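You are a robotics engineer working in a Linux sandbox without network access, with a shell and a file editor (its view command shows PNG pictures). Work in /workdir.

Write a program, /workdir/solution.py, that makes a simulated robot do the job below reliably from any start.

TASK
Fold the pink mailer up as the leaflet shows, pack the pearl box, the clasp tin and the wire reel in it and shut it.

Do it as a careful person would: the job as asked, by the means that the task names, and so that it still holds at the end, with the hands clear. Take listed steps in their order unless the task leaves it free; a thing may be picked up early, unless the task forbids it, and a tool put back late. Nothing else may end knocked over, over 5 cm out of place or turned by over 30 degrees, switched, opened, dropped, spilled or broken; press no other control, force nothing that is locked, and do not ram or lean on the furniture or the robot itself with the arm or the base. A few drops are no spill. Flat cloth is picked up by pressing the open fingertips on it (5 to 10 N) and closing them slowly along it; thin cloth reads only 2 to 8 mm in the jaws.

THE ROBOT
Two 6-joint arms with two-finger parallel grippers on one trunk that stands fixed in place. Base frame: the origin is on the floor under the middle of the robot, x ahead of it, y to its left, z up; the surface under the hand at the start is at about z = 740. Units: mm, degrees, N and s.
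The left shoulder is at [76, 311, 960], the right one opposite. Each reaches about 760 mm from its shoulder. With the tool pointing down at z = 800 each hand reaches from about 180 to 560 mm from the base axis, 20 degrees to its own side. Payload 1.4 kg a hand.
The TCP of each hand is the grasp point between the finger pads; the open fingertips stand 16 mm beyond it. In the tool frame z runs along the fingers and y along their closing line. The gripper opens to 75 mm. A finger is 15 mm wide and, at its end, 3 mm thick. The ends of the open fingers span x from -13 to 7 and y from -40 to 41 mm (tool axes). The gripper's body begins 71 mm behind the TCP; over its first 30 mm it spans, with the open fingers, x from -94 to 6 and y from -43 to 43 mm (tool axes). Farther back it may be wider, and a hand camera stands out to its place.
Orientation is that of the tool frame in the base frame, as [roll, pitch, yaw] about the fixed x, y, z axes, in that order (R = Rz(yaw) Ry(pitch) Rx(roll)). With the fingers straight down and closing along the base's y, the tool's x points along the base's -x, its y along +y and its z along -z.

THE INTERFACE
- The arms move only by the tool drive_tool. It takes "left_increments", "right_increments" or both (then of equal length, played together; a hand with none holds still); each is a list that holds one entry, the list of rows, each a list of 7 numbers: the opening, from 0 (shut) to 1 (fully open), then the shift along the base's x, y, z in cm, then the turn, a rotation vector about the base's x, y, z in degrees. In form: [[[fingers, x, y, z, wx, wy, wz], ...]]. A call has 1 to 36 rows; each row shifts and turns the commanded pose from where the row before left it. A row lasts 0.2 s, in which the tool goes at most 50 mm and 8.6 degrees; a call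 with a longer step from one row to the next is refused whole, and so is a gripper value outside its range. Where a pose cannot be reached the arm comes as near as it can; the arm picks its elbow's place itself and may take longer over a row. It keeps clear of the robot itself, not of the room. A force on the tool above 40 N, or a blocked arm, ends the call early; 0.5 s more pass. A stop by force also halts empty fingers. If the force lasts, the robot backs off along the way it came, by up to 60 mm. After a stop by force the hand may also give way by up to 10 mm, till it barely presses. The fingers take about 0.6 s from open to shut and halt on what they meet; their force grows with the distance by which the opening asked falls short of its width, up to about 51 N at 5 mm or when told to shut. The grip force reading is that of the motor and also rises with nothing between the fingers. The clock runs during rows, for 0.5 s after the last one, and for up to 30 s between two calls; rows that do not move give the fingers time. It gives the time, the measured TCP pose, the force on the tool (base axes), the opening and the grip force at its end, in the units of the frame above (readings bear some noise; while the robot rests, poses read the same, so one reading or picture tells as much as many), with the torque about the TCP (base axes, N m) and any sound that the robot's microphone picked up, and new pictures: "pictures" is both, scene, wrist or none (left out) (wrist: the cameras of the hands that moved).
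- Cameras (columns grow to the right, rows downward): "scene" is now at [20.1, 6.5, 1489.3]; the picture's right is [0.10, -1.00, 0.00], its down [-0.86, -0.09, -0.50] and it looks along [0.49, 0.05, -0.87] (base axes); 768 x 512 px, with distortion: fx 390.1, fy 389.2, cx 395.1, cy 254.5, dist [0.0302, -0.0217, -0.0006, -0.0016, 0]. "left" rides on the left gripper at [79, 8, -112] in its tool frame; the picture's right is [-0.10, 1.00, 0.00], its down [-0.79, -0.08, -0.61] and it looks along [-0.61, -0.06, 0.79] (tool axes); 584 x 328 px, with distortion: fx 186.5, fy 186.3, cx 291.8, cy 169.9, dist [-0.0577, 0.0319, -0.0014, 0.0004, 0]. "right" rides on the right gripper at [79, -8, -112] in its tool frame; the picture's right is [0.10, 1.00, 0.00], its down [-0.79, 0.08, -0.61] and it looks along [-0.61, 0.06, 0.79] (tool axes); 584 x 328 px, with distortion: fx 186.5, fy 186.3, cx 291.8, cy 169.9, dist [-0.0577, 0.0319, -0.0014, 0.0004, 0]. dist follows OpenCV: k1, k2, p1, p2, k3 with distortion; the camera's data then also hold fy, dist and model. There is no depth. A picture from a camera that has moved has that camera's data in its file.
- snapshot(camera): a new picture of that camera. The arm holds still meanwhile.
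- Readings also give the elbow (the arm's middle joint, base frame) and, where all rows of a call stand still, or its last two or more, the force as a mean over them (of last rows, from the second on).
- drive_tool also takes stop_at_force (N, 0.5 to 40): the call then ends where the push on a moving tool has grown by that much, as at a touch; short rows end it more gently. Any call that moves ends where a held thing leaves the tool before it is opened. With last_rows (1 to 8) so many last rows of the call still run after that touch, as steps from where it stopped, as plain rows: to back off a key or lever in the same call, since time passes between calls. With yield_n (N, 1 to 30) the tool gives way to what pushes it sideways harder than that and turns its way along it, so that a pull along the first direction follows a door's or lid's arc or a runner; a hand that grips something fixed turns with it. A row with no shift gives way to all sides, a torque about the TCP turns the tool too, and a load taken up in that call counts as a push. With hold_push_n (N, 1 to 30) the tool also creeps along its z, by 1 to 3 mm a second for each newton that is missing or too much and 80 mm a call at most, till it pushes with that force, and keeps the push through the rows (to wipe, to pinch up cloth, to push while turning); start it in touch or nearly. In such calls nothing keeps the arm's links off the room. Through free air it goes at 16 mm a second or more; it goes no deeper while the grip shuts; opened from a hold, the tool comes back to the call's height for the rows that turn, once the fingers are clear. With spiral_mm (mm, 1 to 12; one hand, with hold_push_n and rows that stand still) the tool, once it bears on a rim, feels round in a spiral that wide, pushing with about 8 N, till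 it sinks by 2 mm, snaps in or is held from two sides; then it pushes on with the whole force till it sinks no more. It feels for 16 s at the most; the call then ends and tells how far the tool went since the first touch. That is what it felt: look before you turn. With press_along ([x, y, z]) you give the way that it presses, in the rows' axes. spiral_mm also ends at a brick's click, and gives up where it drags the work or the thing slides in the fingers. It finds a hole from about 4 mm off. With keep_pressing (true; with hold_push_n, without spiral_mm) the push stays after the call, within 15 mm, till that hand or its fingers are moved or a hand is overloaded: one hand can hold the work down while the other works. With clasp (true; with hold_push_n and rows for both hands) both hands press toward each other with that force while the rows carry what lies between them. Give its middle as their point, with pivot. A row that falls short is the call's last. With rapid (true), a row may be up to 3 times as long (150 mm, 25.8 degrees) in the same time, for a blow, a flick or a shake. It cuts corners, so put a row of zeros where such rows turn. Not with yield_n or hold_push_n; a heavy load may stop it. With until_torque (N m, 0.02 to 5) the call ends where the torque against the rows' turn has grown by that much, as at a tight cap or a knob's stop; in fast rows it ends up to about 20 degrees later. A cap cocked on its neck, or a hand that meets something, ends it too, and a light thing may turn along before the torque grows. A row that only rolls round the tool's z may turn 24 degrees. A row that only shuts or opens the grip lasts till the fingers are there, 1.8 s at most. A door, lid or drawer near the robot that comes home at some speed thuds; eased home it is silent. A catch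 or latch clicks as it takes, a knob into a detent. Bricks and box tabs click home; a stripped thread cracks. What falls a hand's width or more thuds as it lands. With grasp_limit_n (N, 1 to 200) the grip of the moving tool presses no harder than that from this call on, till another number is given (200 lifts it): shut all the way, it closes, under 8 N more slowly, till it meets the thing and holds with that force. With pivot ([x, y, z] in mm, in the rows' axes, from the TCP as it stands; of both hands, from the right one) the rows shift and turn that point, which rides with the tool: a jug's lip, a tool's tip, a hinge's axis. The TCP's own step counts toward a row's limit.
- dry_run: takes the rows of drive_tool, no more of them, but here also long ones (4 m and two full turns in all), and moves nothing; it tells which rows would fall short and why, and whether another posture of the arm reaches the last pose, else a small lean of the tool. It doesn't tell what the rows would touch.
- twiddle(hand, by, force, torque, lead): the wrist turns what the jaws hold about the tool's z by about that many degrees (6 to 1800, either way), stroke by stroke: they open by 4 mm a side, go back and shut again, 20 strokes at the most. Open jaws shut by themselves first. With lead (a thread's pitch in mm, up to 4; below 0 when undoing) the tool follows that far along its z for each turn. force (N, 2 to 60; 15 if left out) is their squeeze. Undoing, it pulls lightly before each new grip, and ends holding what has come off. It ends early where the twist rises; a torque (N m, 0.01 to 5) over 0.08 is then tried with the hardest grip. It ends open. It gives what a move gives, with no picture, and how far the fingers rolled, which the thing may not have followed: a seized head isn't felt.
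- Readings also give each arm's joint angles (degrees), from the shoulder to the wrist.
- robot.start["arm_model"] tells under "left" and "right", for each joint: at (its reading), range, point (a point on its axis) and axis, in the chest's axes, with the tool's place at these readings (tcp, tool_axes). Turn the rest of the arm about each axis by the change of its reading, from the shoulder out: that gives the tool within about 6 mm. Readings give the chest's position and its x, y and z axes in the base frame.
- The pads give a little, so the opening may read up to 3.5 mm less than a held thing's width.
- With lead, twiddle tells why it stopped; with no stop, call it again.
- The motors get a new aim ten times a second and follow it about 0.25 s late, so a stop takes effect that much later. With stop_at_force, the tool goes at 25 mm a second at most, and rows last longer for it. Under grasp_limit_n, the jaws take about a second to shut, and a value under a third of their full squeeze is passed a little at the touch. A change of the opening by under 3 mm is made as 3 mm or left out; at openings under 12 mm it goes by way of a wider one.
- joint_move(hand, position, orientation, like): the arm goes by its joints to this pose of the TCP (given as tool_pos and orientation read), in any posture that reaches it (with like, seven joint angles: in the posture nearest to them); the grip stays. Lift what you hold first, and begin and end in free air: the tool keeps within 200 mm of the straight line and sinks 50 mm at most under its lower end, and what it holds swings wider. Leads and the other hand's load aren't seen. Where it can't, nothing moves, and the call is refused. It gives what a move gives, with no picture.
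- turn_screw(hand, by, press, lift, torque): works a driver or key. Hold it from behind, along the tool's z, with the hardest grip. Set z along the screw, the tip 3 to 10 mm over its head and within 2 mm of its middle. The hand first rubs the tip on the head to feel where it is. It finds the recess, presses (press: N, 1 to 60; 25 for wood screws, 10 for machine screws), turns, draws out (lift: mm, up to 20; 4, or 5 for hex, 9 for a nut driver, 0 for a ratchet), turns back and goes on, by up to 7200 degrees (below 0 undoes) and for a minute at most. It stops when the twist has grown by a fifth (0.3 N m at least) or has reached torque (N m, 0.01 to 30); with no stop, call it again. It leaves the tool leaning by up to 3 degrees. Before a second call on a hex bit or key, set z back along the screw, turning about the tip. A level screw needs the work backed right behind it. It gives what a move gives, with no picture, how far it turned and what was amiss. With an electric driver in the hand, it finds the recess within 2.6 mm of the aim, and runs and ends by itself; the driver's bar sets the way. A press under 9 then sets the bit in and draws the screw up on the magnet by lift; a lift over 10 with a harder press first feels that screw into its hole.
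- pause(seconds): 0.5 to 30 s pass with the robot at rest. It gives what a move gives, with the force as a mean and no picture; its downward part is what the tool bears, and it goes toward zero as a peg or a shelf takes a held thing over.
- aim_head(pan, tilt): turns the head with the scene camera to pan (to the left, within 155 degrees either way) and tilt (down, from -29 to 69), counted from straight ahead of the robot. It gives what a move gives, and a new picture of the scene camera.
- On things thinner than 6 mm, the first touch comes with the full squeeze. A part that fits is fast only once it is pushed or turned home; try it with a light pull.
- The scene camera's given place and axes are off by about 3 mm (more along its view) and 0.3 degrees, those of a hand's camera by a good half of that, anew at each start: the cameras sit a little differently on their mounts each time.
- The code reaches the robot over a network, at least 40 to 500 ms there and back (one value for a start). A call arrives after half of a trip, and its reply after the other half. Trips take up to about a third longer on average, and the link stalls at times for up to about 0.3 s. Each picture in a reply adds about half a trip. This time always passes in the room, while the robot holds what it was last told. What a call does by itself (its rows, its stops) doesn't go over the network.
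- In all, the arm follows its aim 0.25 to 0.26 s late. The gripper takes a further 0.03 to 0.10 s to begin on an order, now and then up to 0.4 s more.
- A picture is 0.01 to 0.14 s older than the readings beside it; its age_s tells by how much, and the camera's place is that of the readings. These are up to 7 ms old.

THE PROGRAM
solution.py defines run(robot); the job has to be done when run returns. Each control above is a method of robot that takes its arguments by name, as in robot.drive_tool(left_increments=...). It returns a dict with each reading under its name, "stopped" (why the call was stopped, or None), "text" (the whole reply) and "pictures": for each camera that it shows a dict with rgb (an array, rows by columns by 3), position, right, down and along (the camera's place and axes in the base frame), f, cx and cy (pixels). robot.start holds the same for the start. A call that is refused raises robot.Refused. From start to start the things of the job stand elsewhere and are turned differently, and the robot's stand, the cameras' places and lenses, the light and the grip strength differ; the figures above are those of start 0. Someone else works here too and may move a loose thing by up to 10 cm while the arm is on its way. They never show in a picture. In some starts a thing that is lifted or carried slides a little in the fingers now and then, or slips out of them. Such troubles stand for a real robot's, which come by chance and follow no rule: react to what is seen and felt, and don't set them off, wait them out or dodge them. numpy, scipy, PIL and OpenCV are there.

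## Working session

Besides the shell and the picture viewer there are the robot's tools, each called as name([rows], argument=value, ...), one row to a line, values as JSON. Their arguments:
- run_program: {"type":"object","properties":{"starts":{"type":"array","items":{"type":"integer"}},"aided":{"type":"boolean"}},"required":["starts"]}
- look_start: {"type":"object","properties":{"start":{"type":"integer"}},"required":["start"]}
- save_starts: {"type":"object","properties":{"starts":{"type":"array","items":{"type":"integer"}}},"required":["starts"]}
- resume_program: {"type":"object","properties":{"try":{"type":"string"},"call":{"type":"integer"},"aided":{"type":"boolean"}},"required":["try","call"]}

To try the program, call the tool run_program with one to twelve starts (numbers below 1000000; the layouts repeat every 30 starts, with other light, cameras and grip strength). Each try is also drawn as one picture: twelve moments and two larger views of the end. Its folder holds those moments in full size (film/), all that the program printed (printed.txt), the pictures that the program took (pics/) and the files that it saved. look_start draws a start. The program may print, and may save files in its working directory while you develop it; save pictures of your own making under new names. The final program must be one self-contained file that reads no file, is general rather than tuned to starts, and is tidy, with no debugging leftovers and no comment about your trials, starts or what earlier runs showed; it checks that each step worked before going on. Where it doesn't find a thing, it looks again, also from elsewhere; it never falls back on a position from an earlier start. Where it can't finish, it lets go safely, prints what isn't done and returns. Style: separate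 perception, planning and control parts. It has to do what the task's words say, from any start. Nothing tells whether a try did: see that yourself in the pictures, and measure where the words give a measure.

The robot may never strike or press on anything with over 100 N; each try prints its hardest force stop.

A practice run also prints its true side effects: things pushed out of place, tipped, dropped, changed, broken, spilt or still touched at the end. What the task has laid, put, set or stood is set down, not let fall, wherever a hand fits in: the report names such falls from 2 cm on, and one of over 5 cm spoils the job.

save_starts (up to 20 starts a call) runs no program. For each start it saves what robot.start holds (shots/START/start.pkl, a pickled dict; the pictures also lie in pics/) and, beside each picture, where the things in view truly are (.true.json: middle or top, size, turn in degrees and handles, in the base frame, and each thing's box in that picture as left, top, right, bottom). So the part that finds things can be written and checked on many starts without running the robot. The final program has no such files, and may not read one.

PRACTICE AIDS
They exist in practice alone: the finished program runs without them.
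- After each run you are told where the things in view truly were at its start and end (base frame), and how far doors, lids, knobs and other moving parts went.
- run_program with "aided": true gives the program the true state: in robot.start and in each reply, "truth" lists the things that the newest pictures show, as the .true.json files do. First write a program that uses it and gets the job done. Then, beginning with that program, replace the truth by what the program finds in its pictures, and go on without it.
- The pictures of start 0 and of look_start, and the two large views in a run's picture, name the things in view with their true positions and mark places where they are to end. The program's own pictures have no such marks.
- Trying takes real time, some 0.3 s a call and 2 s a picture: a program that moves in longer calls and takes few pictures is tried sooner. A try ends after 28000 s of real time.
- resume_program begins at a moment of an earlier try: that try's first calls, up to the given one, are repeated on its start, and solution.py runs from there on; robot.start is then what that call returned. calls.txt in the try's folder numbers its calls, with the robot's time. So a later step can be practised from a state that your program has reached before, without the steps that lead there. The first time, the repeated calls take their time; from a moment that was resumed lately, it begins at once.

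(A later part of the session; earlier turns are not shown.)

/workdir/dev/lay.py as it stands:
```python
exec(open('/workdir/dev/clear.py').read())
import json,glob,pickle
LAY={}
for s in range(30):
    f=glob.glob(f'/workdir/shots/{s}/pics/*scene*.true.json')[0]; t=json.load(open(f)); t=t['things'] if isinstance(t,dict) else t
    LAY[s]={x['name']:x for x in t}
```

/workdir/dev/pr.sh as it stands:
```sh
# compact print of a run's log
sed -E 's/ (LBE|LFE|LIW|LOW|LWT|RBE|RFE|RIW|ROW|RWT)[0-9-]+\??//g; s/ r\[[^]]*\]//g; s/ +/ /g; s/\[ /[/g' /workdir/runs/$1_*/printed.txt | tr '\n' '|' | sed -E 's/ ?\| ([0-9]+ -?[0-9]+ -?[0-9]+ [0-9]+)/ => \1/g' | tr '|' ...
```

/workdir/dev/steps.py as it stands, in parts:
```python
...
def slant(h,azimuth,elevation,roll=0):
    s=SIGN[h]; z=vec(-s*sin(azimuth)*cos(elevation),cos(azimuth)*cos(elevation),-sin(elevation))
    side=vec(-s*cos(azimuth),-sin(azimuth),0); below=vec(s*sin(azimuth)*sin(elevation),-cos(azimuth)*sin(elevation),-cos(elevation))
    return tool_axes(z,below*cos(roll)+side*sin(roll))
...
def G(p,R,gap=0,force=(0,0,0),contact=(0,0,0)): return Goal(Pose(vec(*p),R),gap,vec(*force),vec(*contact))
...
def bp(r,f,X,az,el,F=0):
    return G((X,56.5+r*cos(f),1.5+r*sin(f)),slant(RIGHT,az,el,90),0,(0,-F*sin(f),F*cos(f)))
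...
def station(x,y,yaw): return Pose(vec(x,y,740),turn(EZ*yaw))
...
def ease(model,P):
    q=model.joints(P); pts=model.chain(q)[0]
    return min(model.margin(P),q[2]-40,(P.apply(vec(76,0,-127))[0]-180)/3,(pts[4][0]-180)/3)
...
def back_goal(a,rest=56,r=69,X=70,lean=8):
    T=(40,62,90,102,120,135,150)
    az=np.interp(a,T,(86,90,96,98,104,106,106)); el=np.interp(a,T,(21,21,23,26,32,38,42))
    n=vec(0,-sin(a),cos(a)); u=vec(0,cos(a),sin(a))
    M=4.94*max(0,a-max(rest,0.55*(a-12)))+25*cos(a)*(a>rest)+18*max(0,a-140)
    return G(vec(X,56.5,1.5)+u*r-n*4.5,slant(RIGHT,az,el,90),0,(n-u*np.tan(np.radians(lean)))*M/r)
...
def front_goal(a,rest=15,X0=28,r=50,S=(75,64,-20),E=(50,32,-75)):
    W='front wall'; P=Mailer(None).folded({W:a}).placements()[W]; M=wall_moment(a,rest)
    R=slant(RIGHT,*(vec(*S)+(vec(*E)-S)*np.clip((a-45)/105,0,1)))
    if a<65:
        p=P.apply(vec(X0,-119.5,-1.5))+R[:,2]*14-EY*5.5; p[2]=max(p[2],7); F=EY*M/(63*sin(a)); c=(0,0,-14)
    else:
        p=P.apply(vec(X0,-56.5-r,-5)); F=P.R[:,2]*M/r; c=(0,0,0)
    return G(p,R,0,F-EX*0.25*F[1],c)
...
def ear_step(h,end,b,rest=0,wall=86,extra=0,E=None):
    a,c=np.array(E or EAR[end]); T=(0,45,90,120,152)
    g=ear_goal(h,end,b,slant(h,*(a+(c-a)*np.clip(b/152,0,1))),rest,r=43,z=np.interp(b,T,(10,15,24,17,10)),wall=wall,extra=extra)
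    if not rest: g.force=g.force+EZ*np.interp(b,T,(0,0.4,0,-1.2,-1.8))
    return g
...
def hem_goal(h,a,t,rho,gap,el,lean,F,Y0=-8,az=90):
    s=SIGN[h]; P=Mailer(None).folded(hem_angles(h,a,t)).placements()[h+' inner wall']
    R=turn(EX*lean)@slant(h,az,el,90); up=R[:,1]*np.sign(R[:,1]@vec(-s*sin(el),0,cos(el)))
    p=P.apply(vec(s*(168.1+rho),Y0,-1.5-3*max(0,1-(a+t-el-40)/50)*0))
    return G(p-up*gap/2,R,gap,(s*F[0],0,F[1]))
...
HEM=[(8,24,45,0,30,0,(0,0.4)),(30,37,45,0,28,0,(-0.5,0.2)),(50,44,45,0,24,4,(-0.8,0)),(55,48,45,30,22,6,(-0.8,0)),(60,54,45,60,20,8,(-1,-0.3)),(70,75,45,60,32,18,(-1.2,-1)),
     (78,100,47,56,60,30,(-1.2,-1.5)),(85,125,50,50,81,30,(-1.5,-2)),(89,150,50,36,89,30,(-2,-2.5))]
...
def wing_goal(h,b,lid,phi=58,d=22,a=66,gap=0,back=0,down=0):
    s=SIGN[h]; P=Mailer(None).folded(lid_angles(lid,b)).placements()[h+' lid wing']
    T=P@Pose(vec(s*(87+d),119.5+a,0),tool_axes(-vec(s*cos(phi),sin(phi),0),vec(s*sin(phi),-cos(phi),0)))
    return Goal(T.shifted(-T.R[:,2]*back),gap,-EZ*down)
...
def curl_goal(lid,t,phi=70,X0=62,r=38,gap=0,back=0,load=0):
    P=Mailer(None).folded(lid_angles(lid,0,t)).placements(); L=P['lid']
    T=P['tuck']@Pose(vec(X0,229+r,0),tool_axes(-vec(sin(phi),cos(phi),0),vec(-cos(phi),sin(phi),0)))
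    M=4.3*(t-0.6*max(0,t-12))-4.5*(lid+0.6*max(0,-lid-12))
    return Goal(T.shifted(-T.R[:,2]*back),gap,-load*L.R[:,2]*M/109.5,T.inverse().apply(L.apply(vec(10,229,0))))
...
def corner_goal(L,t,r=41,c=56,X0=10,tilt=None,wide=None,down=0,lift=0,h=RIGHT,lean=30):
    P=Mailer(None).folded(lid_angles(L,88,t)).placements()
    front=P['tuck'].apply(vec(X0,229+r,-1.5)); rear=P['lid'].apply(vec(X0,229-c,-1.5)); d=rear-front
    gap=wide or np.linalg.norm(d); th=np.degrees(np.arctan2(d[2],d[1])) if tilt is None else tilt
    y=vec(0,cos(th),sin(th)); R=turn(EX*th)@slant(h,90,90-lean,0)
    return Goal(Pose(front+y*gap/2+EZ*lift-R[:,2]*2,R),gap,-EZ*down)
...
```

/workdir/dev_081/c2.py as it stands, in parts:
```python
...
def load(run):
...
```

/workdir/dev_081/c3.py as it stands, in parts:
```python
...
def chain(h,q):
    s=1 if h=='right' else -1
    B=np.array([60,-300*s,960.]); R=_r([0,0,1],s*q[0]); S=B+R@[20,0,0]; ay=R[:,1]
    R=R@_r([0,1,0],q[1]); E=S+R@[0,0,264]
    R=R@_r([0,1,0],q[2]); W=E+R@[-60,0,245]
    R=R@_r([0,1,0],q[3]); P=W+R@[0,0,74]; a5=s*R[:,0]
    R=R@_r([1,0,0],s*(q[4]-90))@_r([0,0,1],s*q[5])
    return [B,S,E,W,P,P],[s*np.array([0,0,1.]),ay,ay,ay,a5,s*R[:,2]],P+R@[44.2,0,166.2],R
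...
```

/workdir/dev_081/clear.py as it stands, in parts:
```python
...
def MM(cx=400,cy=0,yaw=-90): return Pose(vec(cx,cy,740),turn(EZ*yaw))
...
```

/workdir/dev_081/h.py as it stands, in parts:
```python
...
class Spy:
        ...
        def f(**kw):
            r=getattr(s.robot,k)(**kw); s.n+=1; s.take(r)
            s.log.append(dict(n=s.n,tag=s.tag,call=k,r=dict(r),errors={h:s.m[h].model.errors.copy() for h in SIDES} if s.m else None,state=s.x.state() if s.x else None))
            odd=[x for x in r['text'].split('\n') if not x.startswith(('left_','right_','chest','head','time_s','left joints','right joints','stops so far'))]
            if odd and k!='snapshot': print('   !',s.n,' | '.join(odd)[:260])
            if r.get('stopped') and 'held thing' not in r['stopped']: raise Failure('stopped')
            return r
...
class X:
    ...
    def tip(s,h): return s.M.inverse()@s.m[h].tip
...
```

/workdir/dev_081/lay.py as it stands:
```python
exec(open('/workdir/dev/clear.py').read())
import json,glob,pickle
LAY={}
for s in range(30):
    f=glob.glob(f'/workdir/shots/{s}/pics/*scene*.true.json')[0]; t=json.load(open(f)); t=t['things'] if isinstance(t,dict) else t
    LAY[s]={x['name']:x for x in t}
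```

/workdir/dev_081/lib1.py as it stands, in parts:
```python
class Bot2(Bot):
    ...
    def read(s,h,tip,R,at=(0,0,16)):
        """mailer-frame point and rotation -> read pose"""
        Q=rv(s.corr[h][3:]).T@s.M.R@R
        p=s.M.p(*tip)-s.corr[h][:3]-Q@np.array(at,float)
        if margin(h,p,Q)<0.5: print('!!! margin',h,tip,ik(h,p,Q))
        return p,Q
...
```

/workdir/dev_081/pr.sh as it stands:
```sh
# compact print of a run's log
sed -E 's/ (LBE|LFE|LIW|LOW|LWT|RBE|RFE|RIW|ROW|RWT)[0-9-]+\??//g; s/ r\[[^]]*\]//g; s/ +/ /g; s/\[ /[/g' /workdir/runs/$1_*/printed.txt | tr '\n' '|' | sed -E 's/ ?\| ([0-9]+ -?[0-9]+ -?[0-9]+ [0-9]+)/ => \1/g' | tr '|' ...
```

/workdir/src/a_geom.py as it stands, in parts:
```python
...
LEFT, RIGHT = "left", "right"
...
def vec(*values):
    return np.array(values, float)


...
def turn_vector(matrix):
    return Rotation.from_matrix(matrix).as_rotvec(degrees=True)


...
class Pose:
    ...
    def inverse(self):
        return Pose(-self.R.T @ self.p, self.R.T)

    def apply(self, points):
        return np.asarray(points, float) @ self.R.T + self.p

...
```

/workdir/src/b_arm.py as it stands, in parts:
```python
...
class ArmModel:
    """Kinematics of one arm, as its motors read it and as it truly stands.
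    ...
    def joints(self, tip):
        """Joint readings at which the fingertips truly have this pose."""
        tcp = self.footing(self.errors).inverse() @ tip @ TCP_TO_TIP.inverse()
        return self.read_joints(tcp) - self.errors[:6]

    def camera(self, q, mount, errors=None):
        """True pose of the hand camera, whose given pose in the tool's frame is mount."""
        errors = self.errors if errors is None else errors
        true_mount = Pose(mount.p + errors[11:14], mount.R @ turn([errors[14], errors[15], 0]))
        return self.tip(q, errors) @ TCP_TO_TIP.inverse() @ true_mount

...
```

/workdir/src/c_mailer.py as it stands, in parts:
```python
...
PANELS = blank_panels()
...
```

```bash
cd /workdir; for f in 17 20 21 22 25 27; do echo "## e$f"; sed -n '3,$p' dev/e$f.py | grep -v "except\|finally\|try:"; done; cat > dev/t.py <<'EOF'
exec(open('/workdir/dev/lay.py').read())
for s,L in LAY.items():
    m=L['pink mailer']; M=station(*m['centre'][:2],m['yaw']); pts=M.apply(np.vstack([p.outline for p in PANELS.values()]))
    o=f"{s:2d} M{m['centre'][0]:4.0f}{m['centre'][1]:5.0f}{m['yaw']:5.0f} x{pts[:,0].min():4.0f}..{pts[:,0].max():4.0f} "
    for n in ('pearl box','clasp tin','wire reel'):
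        if n in L: o+=f" {n[0]}{L[n]['centre'][0]:4.0f}{L[n]['centre'][1]:5.0f}"
        else: o+=f" {n[0]} ?"
    print(o)
print({k:v for k,v in LAY[0]['pearl box'].items()}, LAY[0]['clasp tin'],LAY[0]['wire reel'])
EOF
python3 dev/t.py; python3 - <<'EOF'
import cv2,glob,numpy as np
ims=[cv2.resize(cv2.imread(glob.glob(f'/workdir/shots/{s}/pics/*scene.png')[0]),None,fx=0.5,fy=0.5,interpolation=cv2.INTER_AREA) for s in range(30)]
for s,i in enumerate(ims): cv2.putText(i,str(s),(3,16),0,0.6,(0,255,0),2)
cv2.imwrite('/workdir/pics/t.png',np.vstack([np.hstack(ims[r*5:r*5+5]) for r in range(6)]))
EOF
```

```text
## e17
        back_wall1(x); x.ckpt('back1'); x.sync()
        back_wall2(x); park(x,LEFT,RIGHT); x.sync(); x.show('end'); x.ckpt('back')
## e20
        park(x,LEFT,RIGHT); x.sync(); x.show('start')
        for t in ((400,-40,-130),(400,-40,-180),(400,-20,-90),(400,-20,-90),(430,-20,-90),(400,-20,-125)):
            shove(x,station(*t)); park(x,LEFT,RIGHT); x.sync(); x.show(f'{t}')
        x.ckpt('rot')
## e21
        park(x,LEFT,RIGHT); x.sync()
        shove(x,station(400,-100,-102),mu=0.7); park(x,LEFT,RIGHT); x.sync(); x.show('st'); x.ckpt('w0')
        pinch2(x,RIGHT,vec(137.5,190,0),EX,50.5,slant(RIGHT,0,56),A,off=7,trace=True,press=16); x.sync(); x.see('right'); x.show('wing'); x.ckpt('wing')
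## e22
        park(x,LEFT,RIGHT); x.sync()
        shove(x,station(395,0,-90),skip=(7,)); park(x,LEFT,RIGHT); x.sync(); x.show('st')
        pinch2(x,RIGHT,vec(230,0,0),EX,62,slant(RIGHT,0,68),A,off=7); x.sync()
        pinch2(x,RIGHT,vec(40,-119.5,0),-EY,63,slant(RIGHT,90,65),A,off=7); park(x,RIGHT); x.sync()
        pinch2(x,LEFT,vec(-230,0,0),-EX,62,slant(LEFT,0,68),A,off=7); park(x,LEFT); x.sync(); x.show('end'); x.ckpt('pinched')
        front_wall(x,trace=False); park(x,LEFT,RIGHT); x.sync(); x.show('end'); x.ckpt('front')
        back_wall1(x); x.sync(); x.show('end'); x.ckpt('back1')
## e25
        x.sync(); x.show('go')
        side(x,RIGHT); park(x,LEFT,RIGHT); x.sync(); x.show('end'); x.ckpt('side1')
        side(x,LEFT,trace=False,fix=False); park(x,LEFT,RIGHT); x.sync(); x.show('end'); x.ckpt('sides')
## e27
        x.sync(); x.show('go')
        side(x,LEFT)
        push(x,[hem_goal(h,90,166,48,22,90,30,(-1,-2))],speed=50); x.see(h,'scene'); x.show('166',h)
        g=hem_goal(h,90,180,45,10,90,30,(0,0))
        push(x,[replace(g,gap=20)],speed=50); x.see(h,'scene'); x.show('centred',h)
        for lim in (15,25,35,60):
            x.m.set_gap({h:0},limit=lim); x.see(); x.show(f'pinch {lim}',h)
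        x.m.set_gap({h:30}); x.see(h,'scene'); x.show('open',h)
 0 M 439  -56 -143 x 224.. 674  p 451  373 c 552  259 w 483 -372
 1 M 311  -32 -104 x 167.. 604  p 287  280 c 491  281 w 413 -388
 2 M 440 -151   79 x 147.. 579  p 343  224 c 603  267 w 497 -429
 3 M 360   81 -101 x 221.. 653  p 483  364 c 375  389 w 511 -336
 4 M 412  240  -83 x 280.. 704  p 485  560 c 618  470 w 597  -83
 5 M 428   72 -102 x 287.. 721  p 369  349 c 556  449 w 525 -235
 6 M 442  131  -94 x 316.. 732  p 610  354 c 655  447 w 646 -354
 7 M 490   75 -165 x 254.. 726  p 447  506 c 643  252 w 436 -293
 8 M 394  -21  -88 x 271.. 682  p 666  266 c 423  296 w 491 -398
 9 M 456  -15   61 x 173.. 619  p 421  261 c 632  221 w 372 -323
10 M 480  -68   39 x 242.. 691  p 454  230 c 325  265 w 497 -289
11 M 335  -54 -119 x 172.. 618  p 406  259 c 287  359 w 379 -328
12 M 453    6  -57 x 284.. 730  p 408  301 c 447  446 w 376 -349
13 M 415   95 -101 x 276.. 708  p 334  420 c 538  354 w 614 -211
14 M 481   78  -67 x 324.. 770  p 530  351 c 686  318 w 553 -277
15 M 456  -76  -89 x 335.. 743  p 487  252 c 580  187 w 545 -350
16 M 535   64   75 x 242.. 681  p 430  474 c 644  459 w 543 -274
17 M 317  115 -115 x 158.. 605  p 322  391 c 519  353 w 263 -182
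18 M 462  139  -73 x 313.. 755  p 505  459 c 645  379 w 630  -77
19 M 495  124 -179 x 264.. 726  p 552  452 c 415  384 w 554 -263
20 M 439  -25  -62 x 277.. 723  p 438  298 c 599  336 w 419 -265
21 M 466  149  164 x 231.. 701  p 557  383 c 337  443 w 317 -226
22 M 427   71 -114 x 269.. 716  p 433  429 c 325  268 w 470 -259
23 M 462   33 -136 x 260.. 712  p 612  365 c 452  272 w 447 -290
24 M 461  -42 -125 x 286.. 735  p 341  184 c 598  325 w 487 -345
25 M 511  191   33 x 283.. 732  p 383  567 c 539  522 w 467 -198
26 M 384   91 -101 x 245.. 677  p 293  481 c 301  369 w 452 -239
27 M 449  -20  -85 x 321.. 739  p 375  267 c 408  431 w 524 -398
28 M 327   26  -67 x 170.. 616  p 367  294 c 391  425 w 443 -224
29 M 473   31  -65 x 314.. 761  p 410  314 c 635  306 w 630 -265
{'name': 'pearl box', 'centre': [451.0, 373.0, 748.0], 'size': [70.0, 46.0, 16.0], 'yaw': -125.0, 'tilt': 0, 'foot_top_z': [740.0, 756.0], 'box': [231, 221, 269, 254]} {'name': 'clasp tin', 'centre': [552.0, 259.0, 748.0], 'size': [44.0, 43.0, 16.0], 'yaw': -92.0, 'tilt': 0, 'foot_top_z': [740.0, 756.0], 'box': [300, 196, 321, 215]} {'name': 'wire reel', 'centre': [483.0, -372.0, 748.0], 'size': [48.0, 48.0, 16.0], 'yaw': -82.0, 'tilt': 0, 'foot_top_z': [740.0, 756.0], 'box': [576, 244, 602, 266]}
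```

View /workdir/pics/t.png

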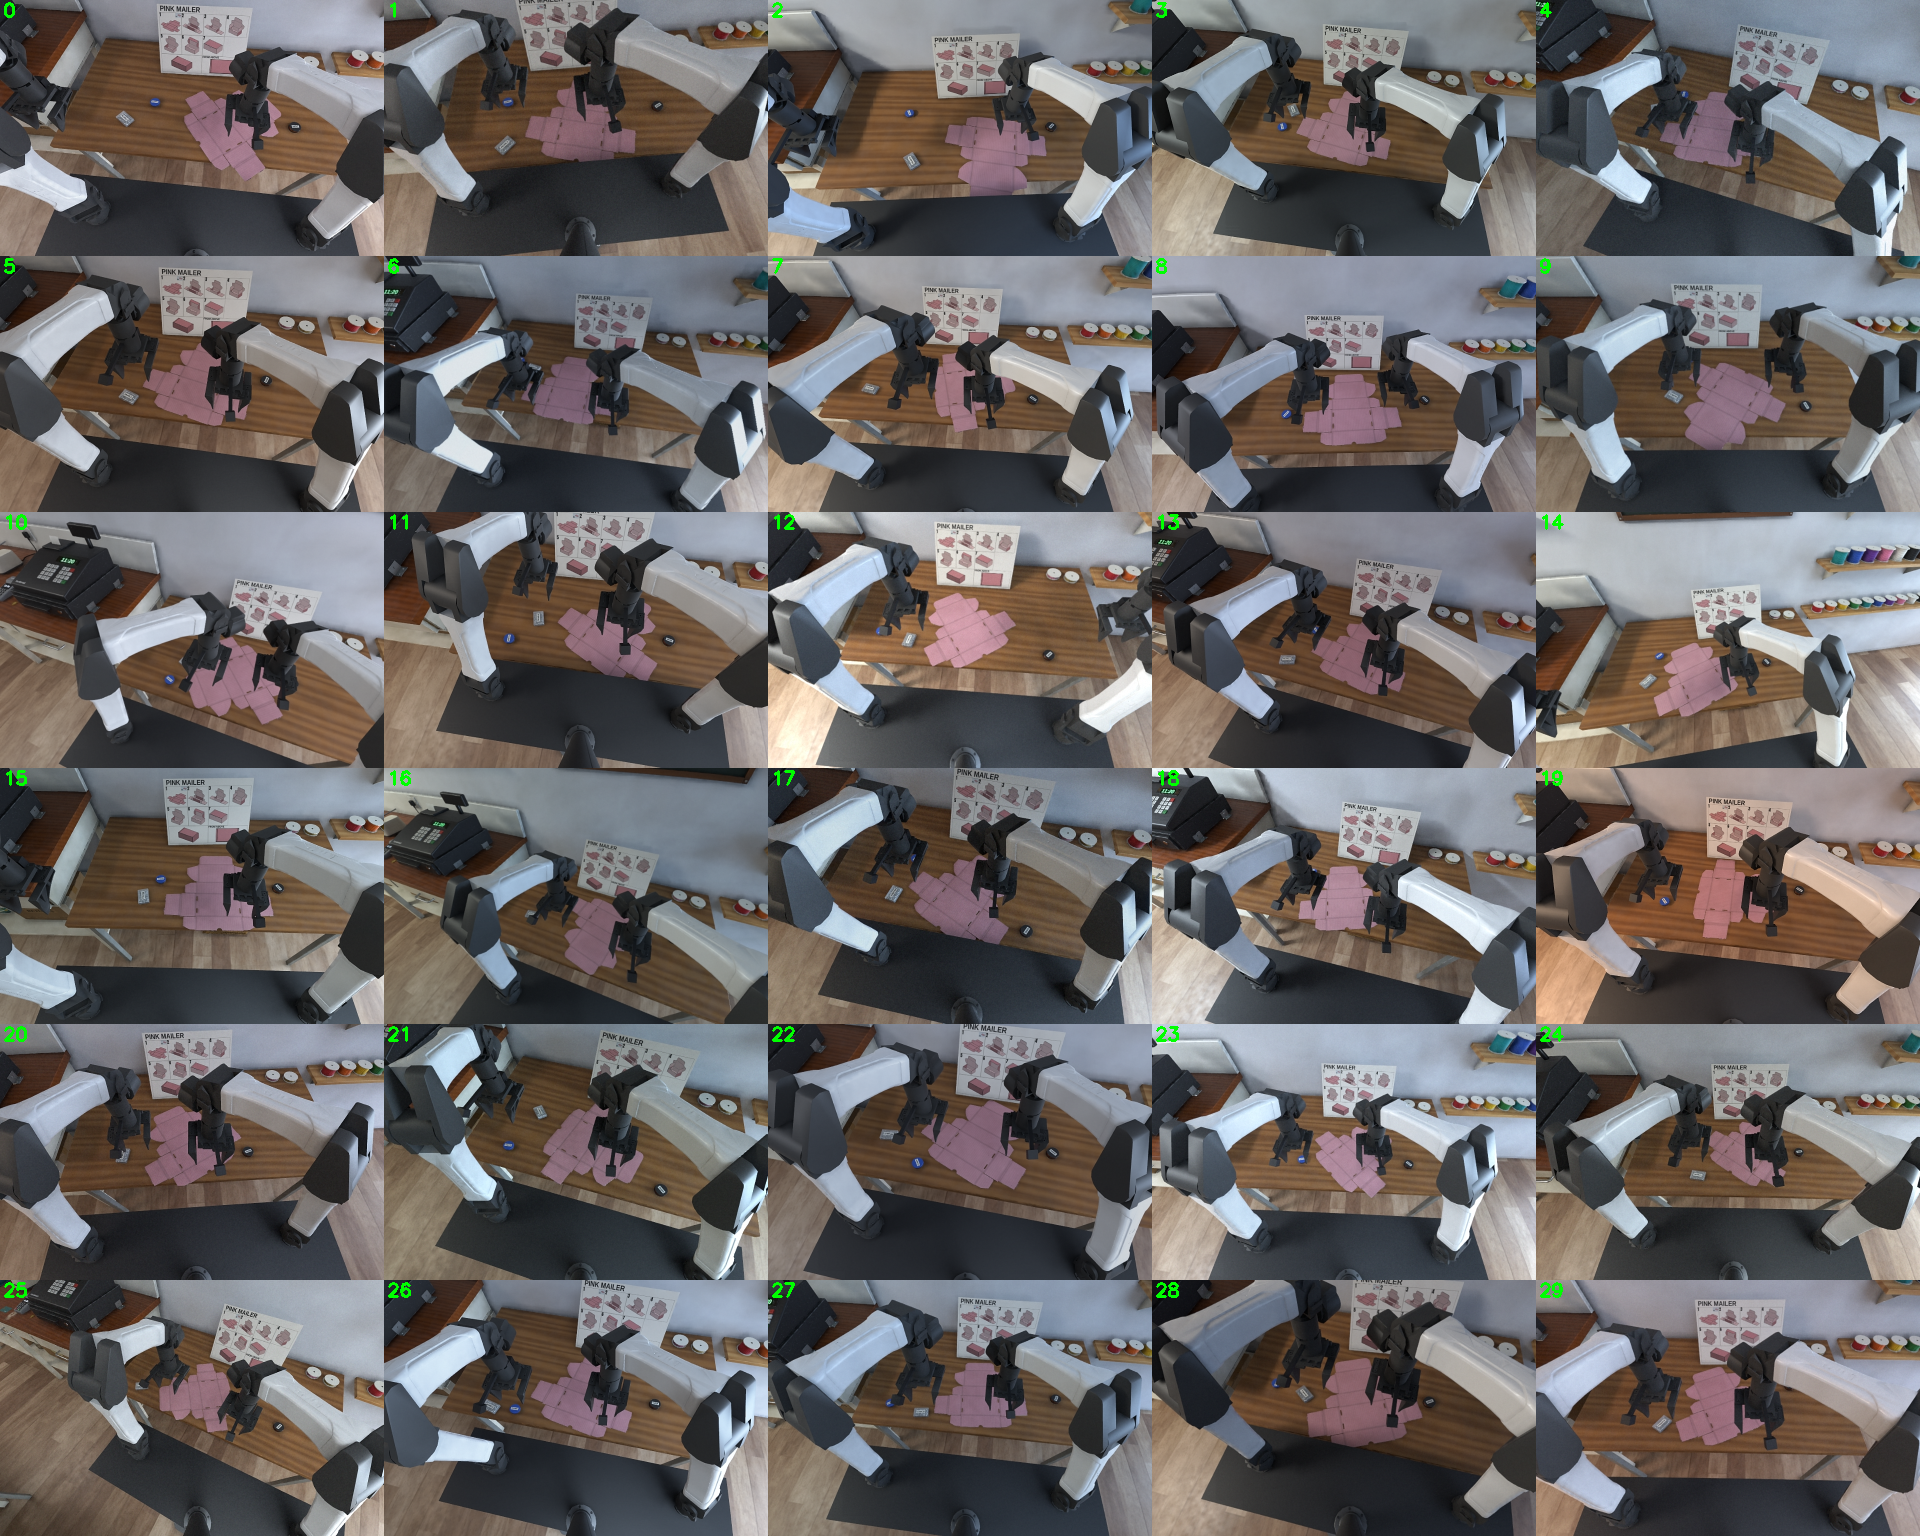

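```bash
cd /workdir; python3 - <<'EOF'
import pickle,glob,cv2,numpy as np
def pics(run):
    L=pickle.load(open(glob.glob(f'runs/{run}_*/log.pkl')[0],'rb'))
    return [(e['n'],e['r']['pictures']['scene']['rgb']) for e in L if 'scene' in (e['r'].get('pictures') or {})]
sel=[('042',-1),('046',-1),('048',-1),('049',-1),('058',-1),('081',-1)]
out=[]
for r,k in sel:
    n,im=pics(r)[k]; c=cv2.resize(im[170:400,260:540,::-1],None,fx=2.3,fy=2.3,interpolation=cv2.INTER_CUBIC); cv2.putText(c,f'{r}/{n}',(3,16),0,0.6,(0,255,0),2); out.append(c)
cv2.imwrite('pics/t.png',np.vstack([np.hstack(out[:3]),np.hstack(out[3:])]))
EOF
for r in 041 042 046 048; do echo "# $r"; sh dev/pr.sh $r 170 | grep -v "^ *!" | sed -E 's/ [lr] \[[^]]*\] e\[[^]]*\] F\[[^]]*\] g[0-9.]+//g' | tr '\n' ';' | cut -c1-1500; echo; done
```

```text
# 041
shove 1 (0, 5, 88, 88) want [400. -100.] -102 l e[10.8 -13.9 1.1] F[2.9 -2.5 -2.9] r e[-5.8 -9.6 1.9] F[-1.1 -1.7 -4.1];11 st:; [401.0, -94.0, 742.0] -101.0 0 ;CKPT w0 11;16 shut:; [402.0, -96.0, 742.0] -101.0 0 ;17 8 grip 11.0:; [402.0, -95.0, 742.0] -101.0 0 RLW6;18 16 grip 9.5:; [402.0, -95.0, 742.0] -101.0 0 RLW15;19 25 grip 6.9:; [402.0, -95.0, 742.0] -101.0 0 RLW25;20 34 grip 6.9:; [402.0, -95.0, 742.0] -101.0 0 RLW34;21 44 grip 16.4:; [402.0, -95.0, 742.0] -101.0 0 RLW44;pinch 57.6 48.2 [-0.4 -0.6 -16.9];25 wing:; [403.0, -95.0, 742.0] -101.0 0 RLW17;CKPT wing 25;

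# 042
shove 1 (0, 5, 88, 88) want [395. 0.] -90 l e[-0.3 -1.3 1.1] F[-2.2 3.5 -7.5] r e[-0.4 1.5 1.1] F[2.6 2.6 -3.5];33 st:; [396.0, -14.0, 742.0] -91.0 0 RLW17;pinch 67.5 59.8 [2.3 4.7 -16.9];pinch 68.2 0.0 [1. 2.7 -13.4];pinch 66.0 62.0 [1.3 -4.2 -17.6];60 end:; [382.0, -12.0, 742.0] -93.0 0 FW15 RLW17;CKPT pinched 60;63 hold:; [382.0, -12.0, 741.0] -93.0 0 FW15 RLW17;77 held:; [382.0, -13.0, 741.0] -93.0 0 FW148 RLW17;79 off:; [382.0, -13.0, 741.0] -93.0 0 FW88 RLW17;82 end:; [382.0, -13.0, 742.0] -93.0 0 FW88 RLW17;CKPT front 82;87 hold:; [382.0, -13.0, 741.0] -93.0 0 FW88 RLW17;94 under:; [382.0, -13.0, 741.0] -93.0 0 FW88 RLW21;96 (128, 13, 105, 75, 24, 0.7):; [382.0, -13.0, 741.0] -93.0 0 FW88 RLW37 BW3;98 (105, 24, 84, 82, 20, 1.5):; [382.0, -13.0, 741.0] -92.0 0 FW88 RLW40 BW13 lid6;100 (75, 34, 78, 86, 20, 2.5):; [382.0, -13.0, 741.0] -92.0 0 FW88 RLW36 BW24 lid6;102 (56, 45, 76, 88, 20, 3.5):; [382.0, -12.0, 741.0] -92.0 0 FW88 RLW30 BW36;104 (52, 62, 76, 92, 22, 4.5):; [382.0, -12.0, 741.0] -92.0 0 FW88 RLW27 BW52;106 (50, 80, 74, 98, 30, 5.2):; [382.0, -12.0, 741.0] -92.0 0 FW88 RLW27 BW80;108 (50, 96, 72, 104, 38, 6):; [381.0, -12.0, 741.0] -92.0 0 FW88 RLW24 BW105 lid-8;111 off:; [381.0, -12.0, 741.0] -92.0 0 FW88 RLW22 BW54 lid-8;113 end:; [382.0, -12.0, 741.0] -92.0 0 FW88 RLW22 BW54;CKPT back1 113;

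# 046
61 go:; [382.0, -12.0, 742.0] -93.0 0 FW15 RLW17;64 hold:; [382.0, -12.0, 741.0] -93.0 0 FW15 RLW17;70 under:; [382.0, -12.0, 741.0] -93.0 0 FW15 RLW31;72 (133, 10, 108, 70, 27, 0.5):; [382.0, -12.0, 741.0] -92.0 0 FW15 RLW36 BW3;74 (133, 20, 108, 72, 20, 0.8):; [382.0, -12.0, 741.0] -92.0 0 FW15 RLW36 BW9 lid4;76 (133, 20, 106, 74, 11, 0.8):; [382.0, -12.0, 741.0] -92.0 0 FW15 RLW38 BW10 lid5;78 (125, 20, 72, 76, 11, 0.9):; [383.0, -9.0, 741.0] -88.0 0 FW15 RLW42 BW12 lid6;80 (100, 28, 70, 80, 13, 1.4):; [383.0, -9.0, 741.0] -88.0 0 FW15 RLW38 BW18 lid8;82 (76, 38, 70, 84, 16, 2.3):; [383.0, -9.0, 741.0] -88.0 0 FW15 RLW35 BW32 lid5;84 (56, 52, 70, 87, 19, 3.4):; [383.0, -9.0, 741.0] -88.0 0 FW15 RLW22 BW8;86 (54, 70, 70, 92, 22, 4):; [383.0, -9.0, 741.0] -88.0 0 FW15 RLW22 BW8;88 (54, 88, 70, 96, 25, 4.3):; [383.0, -9.0, 741.0] -88.0 0 FW15 RLW22 BW8;91 off:; [383.0, -9.0, 741.0] -88.0 0 FW15 RLW22 BW9;94 end:; [385.0, -9.0, 750.0] -88.0 8 FW15 RLW22 BW9;CKPT back1 94;shove 1 (2, 6, 88, 88) want [440. -0.] -90 l e[7.3 -2.2 1.1] F[3.5 -0.6 -3.5] r e[6.9 0.9 0.6] F[7. 3.1 -6.8];102 end:; [434.0, -1.0, 742.0] -89.0 0 FW15 RLW22 BW11;CKPT out 102;106 hold:; [433.0, -1.0, 741.0] -89.0 0 FW15 RLW22 BW11;113 90:; [429.0, 0.0, 741.0] -90.0 0 FW15 RLW23 BW84;115 122:; [429.0, 0.0, 741.0] -90.0 0 FW15 RLW23 BW132;117 150:; [429.0, 0.0, 741.0] -90.0 0 FW15 RLW23 BW140;122 held:; [429.0, 0.0, 741.0] -90.0 0 FW15 RLW23 BW144 lid-6;124 off:; [429.0, 0.0, 741.0] -90.0 0 FW15 RLW23 BW84;12

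# 048
128 go:; [429.0, 0.0, 741.0] -90.0 0 BW84 FW16 RLW23;131 hold:; [429.0, -1.0, 741.0] -90.0 0 BW84 FW15 RLW23?;135 45:; [430.0, -1.0, 741.0] -90.0 0 BW84 FW34 RLW23?;137 90:; [437.0, -4.0, 741.0] -86.0 0 BW83 FW84 RLW23?;139 135:; [437.0, -4.0, 741.0] -86.0 0 BW83 FW128 RLW23?;141 152:; [437.0, -4.0, 741.0] -86.0 0 BW83 FW143 RLW23?;146 held:; [437.0, -4.0, 741.0] -86.0 0 BW83 FW147 RLW23?;148 off:; [437.0, -4.0, 741.0] -86.0 0 BW83 FW88 RLW23;152 end:; [437.0, -4.0, 741.0] -86.0 0 BW83 FW88 RLW23;CKPT walls 152;156 hold:; [437.0, -4.0, 741.0] -86.0 0 BW83 FW88 RLW23?; MARGIN right [185. 86.4 49.1] [-1.1 51.2 83. 45.3 34.5 -120.7];161 back 45:; [437.0, -5.0, 741.0] -86.0 0 BW94 FW88 RLW21;163 back 90:; [437.0, -5.0, 741.0] -86.0 0 BW81 FW88 RLW21;165 back 130:; [437.0, -5.0, 741.0] -86.0 0 BW71 FW88 RLW21;167 back 150:; [437.0, -5.0, 741.0] -86.0 0 BW69 FW88 RLW21;171 held:; [437.0, -5.0, 741.0] -86.0 0 BW69 FW88 RLW21;173 off:; [437.0, -5.0, 741.0] -86.0 0 BW69 FW88 RLW21?;178 front 45:; [438.0, -4.0, 742.0] -86.0 0 BW69 FW96 RLW21?;180 front 90:; [448.0, 1.0, 742.0] -80.0 0 BW70 FW96 RLW21?;182 front 130:; [450.0, 4.0, 741.0] -78.0 0 BW70 FW95 RLW21?;184 front 150:; [450.0, 4.0, 741.0] -78.0 0 BW70 FW88 RLW21?;189 held:; [451.0, 4.0, 741.0] -78.0 0 BW70 FW95 RLW21?;191 off:; [459.0, 6.0, 741.0] -72.0 0 BW70 FW88 RLW21?;195 end:; [459.0, 5.0, 741.0] -72.0 0 BW70 FW88 RLW21?;CKPT ears1 195;200 hold:; [459.0, 5.0, 741.0] -72.0 0 BW70 FW88 RLW21;213 held:; [460.0, 5.0, 741.0] -7
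```

View /workdir/pics/t.png

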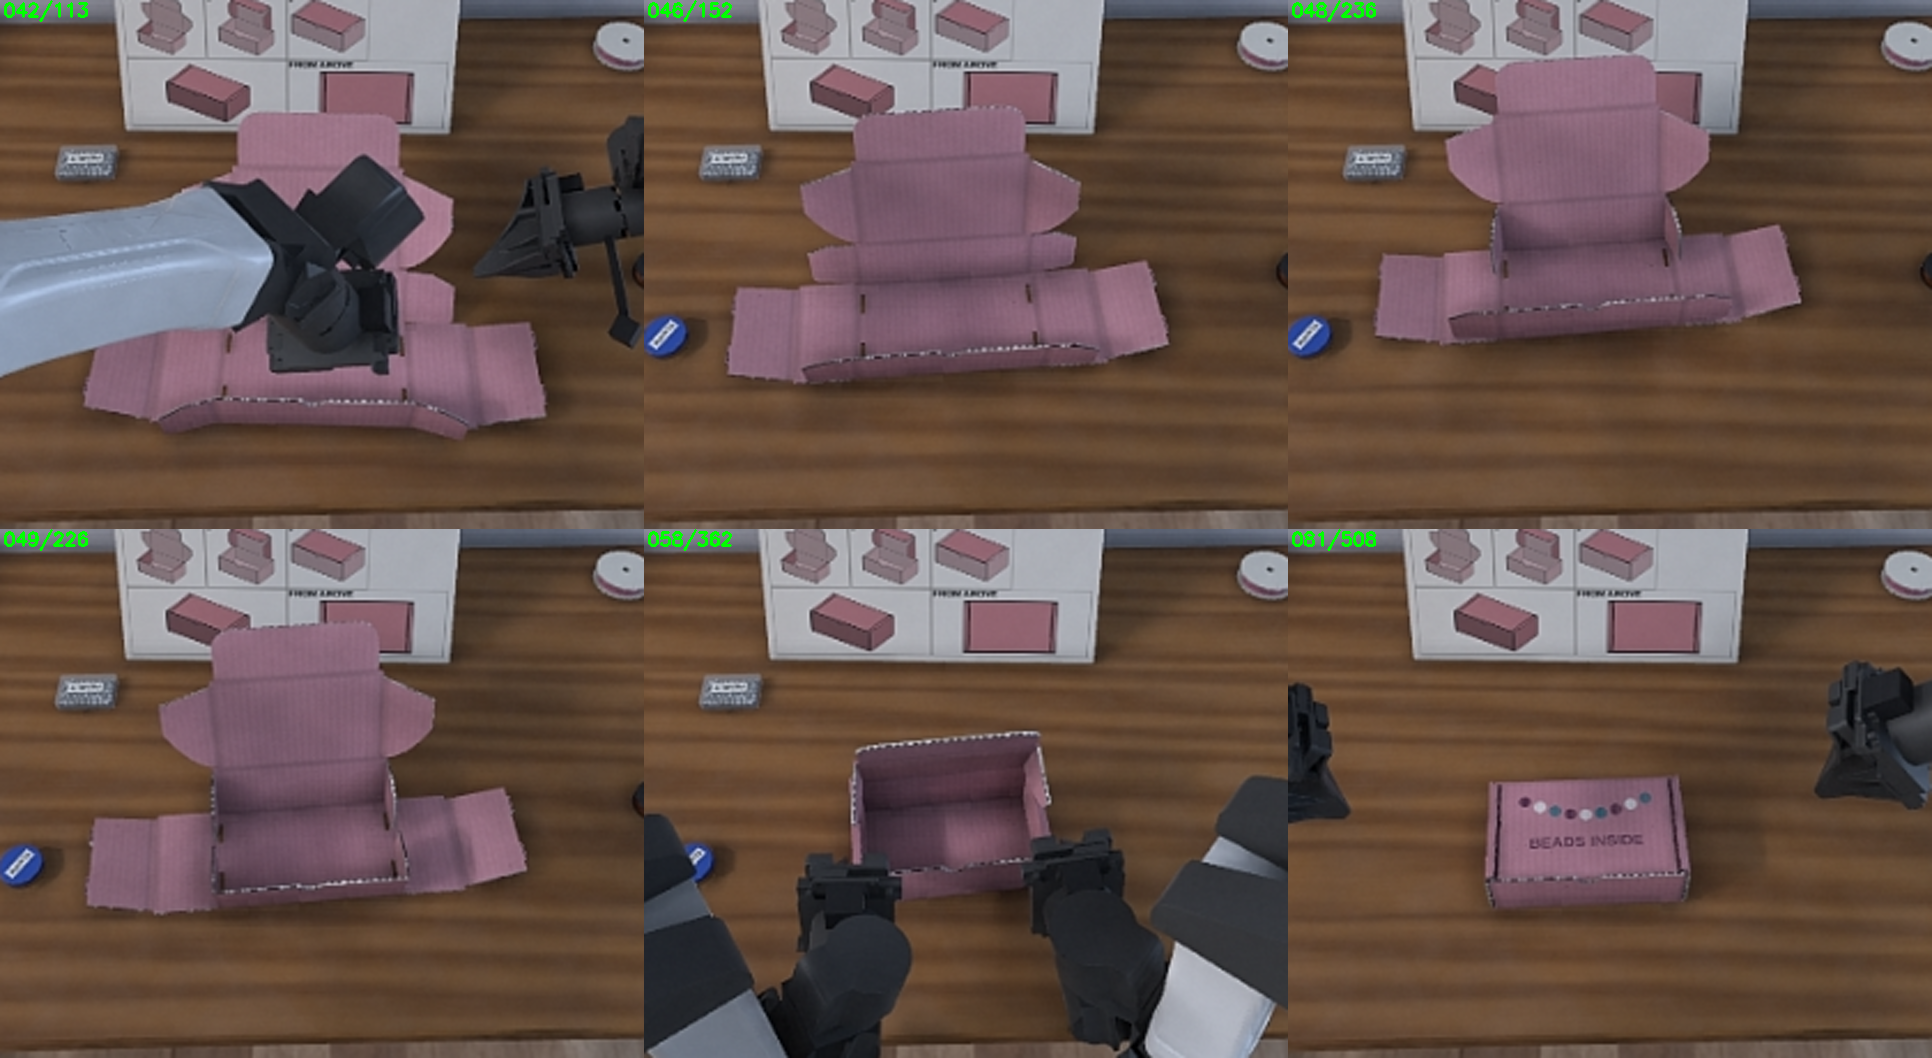

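```bash
cd /workdir; cat > dev/t.py <<'EOF'
exec(open('/workdir/dev/clear.py').read())
import pickle
st=pickle.load(open('shots/0/start.pkl','rb')); P=st['pictures']['right']; print(P.keys(), {k:v for k,v in st['pictures']['scene'].items() if k!='rgb'})
h=RIGHT; m=ArmModel(h); M=MM(410,0,-90)
tcp=Pose(vec(*st['right_tool_pos']),Rotation.from_euler('xyz',st['right_orientation'],degrees=True).as_matrix())
mount=tcp.inverse()@Pose(vec(*P['position']),np.column_stack([P['right'],P['down'],P['along']]))
OUT=np.vstack([np.linspace(a,b,max(2,int(np.linalg.norm(b-a)/15))) for p in PANELS.values() for a,b in zip(p.outline,np.roll(p.outline,-1,0))])
rng=np.random.default_rng(0)
def J(f,n=16):
    P0=f(np.zeros(n)); return np.array([np.r_[(Q:=f(np.eye(n)[k]*0.1)).p-P0.p,turn_vector(Q.R@P0.R.T)]*10 for k in range(n)]).T
def seen(C,B):
    L=C.inverse().apply(B.apply(OUT)); u=L[:,:2]/np.maximum(L[:,2:],1)*186
    ok=(L[:,2]>30)&(abs(u[:,0])<280)&(abs(u[:,1])<155)&~((u[:,1]>0)&(abs(u[:,0])<25+0.9*u[:,1]))
    return ok.mean(),L[:,2].min(),L[ok,2].mean() if ok.any() else 999
crit=[G((200,0,3),slant(h,0,68)),G((40,-90,3),slant(h,90,65)),G((110,190,3),slant(h,0,56)),bp(133,3,108,70,30),back_goal(90,r=54),back_goal(140,r=54),front_goal(20),front_goal(120),ear_step(h,'back',0),ear_step(h,'back',120),ear_step(h,'front',30),G((217,-8,8),slant(h,78,30,90)),hem_goal(h,*HEM[5]),hem_goal(h,*HEM[8]),curl_goal(0,0),wing_goal(h,0,0,45,40,74),wing_goal(h,90,36,45,40,74),corner_goal(50,106)]
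W=np.diag([1,1,1,1,1,1.]); JC=[W@J(lambda e: m.tip(m.joints(M@g.pose),e)) for g in crit]
def cands(blanks,need,n,zmin):
    out=[]
    while len(out)<n:
        c=(round(rng.uniform(130,300),-1),round(rng.uniform(-130,130),-1),round(rng.uniform(zmin,230),-1),round(rng.uniform(-20,110)/5)*5,round(rng.uniform(20,90)/5)*5,round(rng.uniform(-90,110)/5)*5)
        g=G(c[:3],slant(h,*c[3:])); w=M@g.pose
        if ease(m,w)<14: continue
        q=m.joints(w); C=m.camera(q,mount)
        if q[4]<28 or C.p[2]<740+130 or C.p[1]>-70 or m.chain(q)[0][4][1]>-130 or w.apply(vec(-97,0,-100))[1]>-70 or max(C.p[0],w.apply(vec(-97,0,-100))[0],m.chain(q)[0][4][0]+40)>600: continue
        S=np.array([seen(C,B) for B in blanks])
        if S[:,0].min()<need or S[:,1].min()<25: continue
        k=S[:,2].mean()/300/S[:,0].mean()**1.5
        out.append((c,q,J(lambda e: m.camera(q,mount,e))/np.r_[[0.5+0.5*k]*3,[0.12+0.1*k]*3][:,None],S[:,0].mean()))
    return out
def cost(H): C=np.linalg.inv(H); return np.sqrt(np.mean([np.trace(j@C@j.T) for j in JC]))
def greedy(H,C,n):
    S=[]
    for it in range(3*n):
        if len(S)==n: S.pop(0)
        H1=H+sum(s[2].T@s[2] for s in S)
        S.append(min(C,key=lambda c: cost(H1+c[2].T@c[2])))
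    H=H+sum(s[2].T@s[2] for s in S)
    for s in sorted(S,key=lambda s:s[1][5]): print([int(v) for v in s[0]],s[1],round(s[3],2))
    print('rms',cost(H)); return H
H=np.diag(1/m.ERROR_SPREAD**2); print(cost(H))
H=greedy(H,cands([MM(330,0,-100),MM(420,230,-83),MM(440,-150,79),MM(510,190,33),MM(490,75,-165)],0.35,200,100),4)
H=greedy(H,cands([M,MM(470,0,-90)],0.45,400,50),6)
EOF
time python3 dev/t.py
```

```text
dict_keys(['position', 'right', 'down', 'along', 'f', 'cx', 'cy', 'fy', 'dist', 'model', 'age_s', 'rgb']) {'position': array([  20.,    6., 1489.]), 'right': array([ 0., -1.,  0.]), 'down': array([-1., -0., -0.]), 'along': array([ 0.,  0., -1.]), 'f': 390.1, 'cx': 395.1, 'cy': 254.5, 'fy': 389.2, 'dist': array([ 0., -0., -0., -0.,  0.]), 'model': 'radial', 'age_s': 0.038}
31.811490224685393
[250, 100, 180, 35, 25, -70] [ -1.   6. 141. -28.  58. -87.] 0.67
[150, -40, 120, 35, 75, -80] [ 33.   8. 122.  35.  90. -82.] 0.7
[240, -100, 200, 85, 30, 95] [-20.  19. 112.  73.  33. -23.] 0.9
[130, 0, 120, 105, 85, 100] [22. 38. 77. 64. 85. 17.] 0.75
rms 2.863781195816852
[130, 40, 60, 40, 70, -90] [  28.   25.  117.   18.   86. -101.] 0.68
[130, 60, 100, 105, 55, 20] [ 14.  46.  70.  65.  55. -71.] 0.91
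[200, -100, 110, 90, 30, 55] [ -9.  23. 123.  49.  31. -52.] 1.0
[150, -30, 160, 15, 25, -50] [ 42.  -9. 159. -33. 114. -38.] 0.88
[150, -30, 160, 15, 25, -50] [ 42.  -9. 159. -33. 114. -38.] 0.88
[140, -120, 120, 0, 85, 45] [ 27.   5. 124.  47.  92.  72.] 0.78
rms 1.4617116057971316
real	0m4.865s
user	0m4.951s
sys	0m0.080s
```

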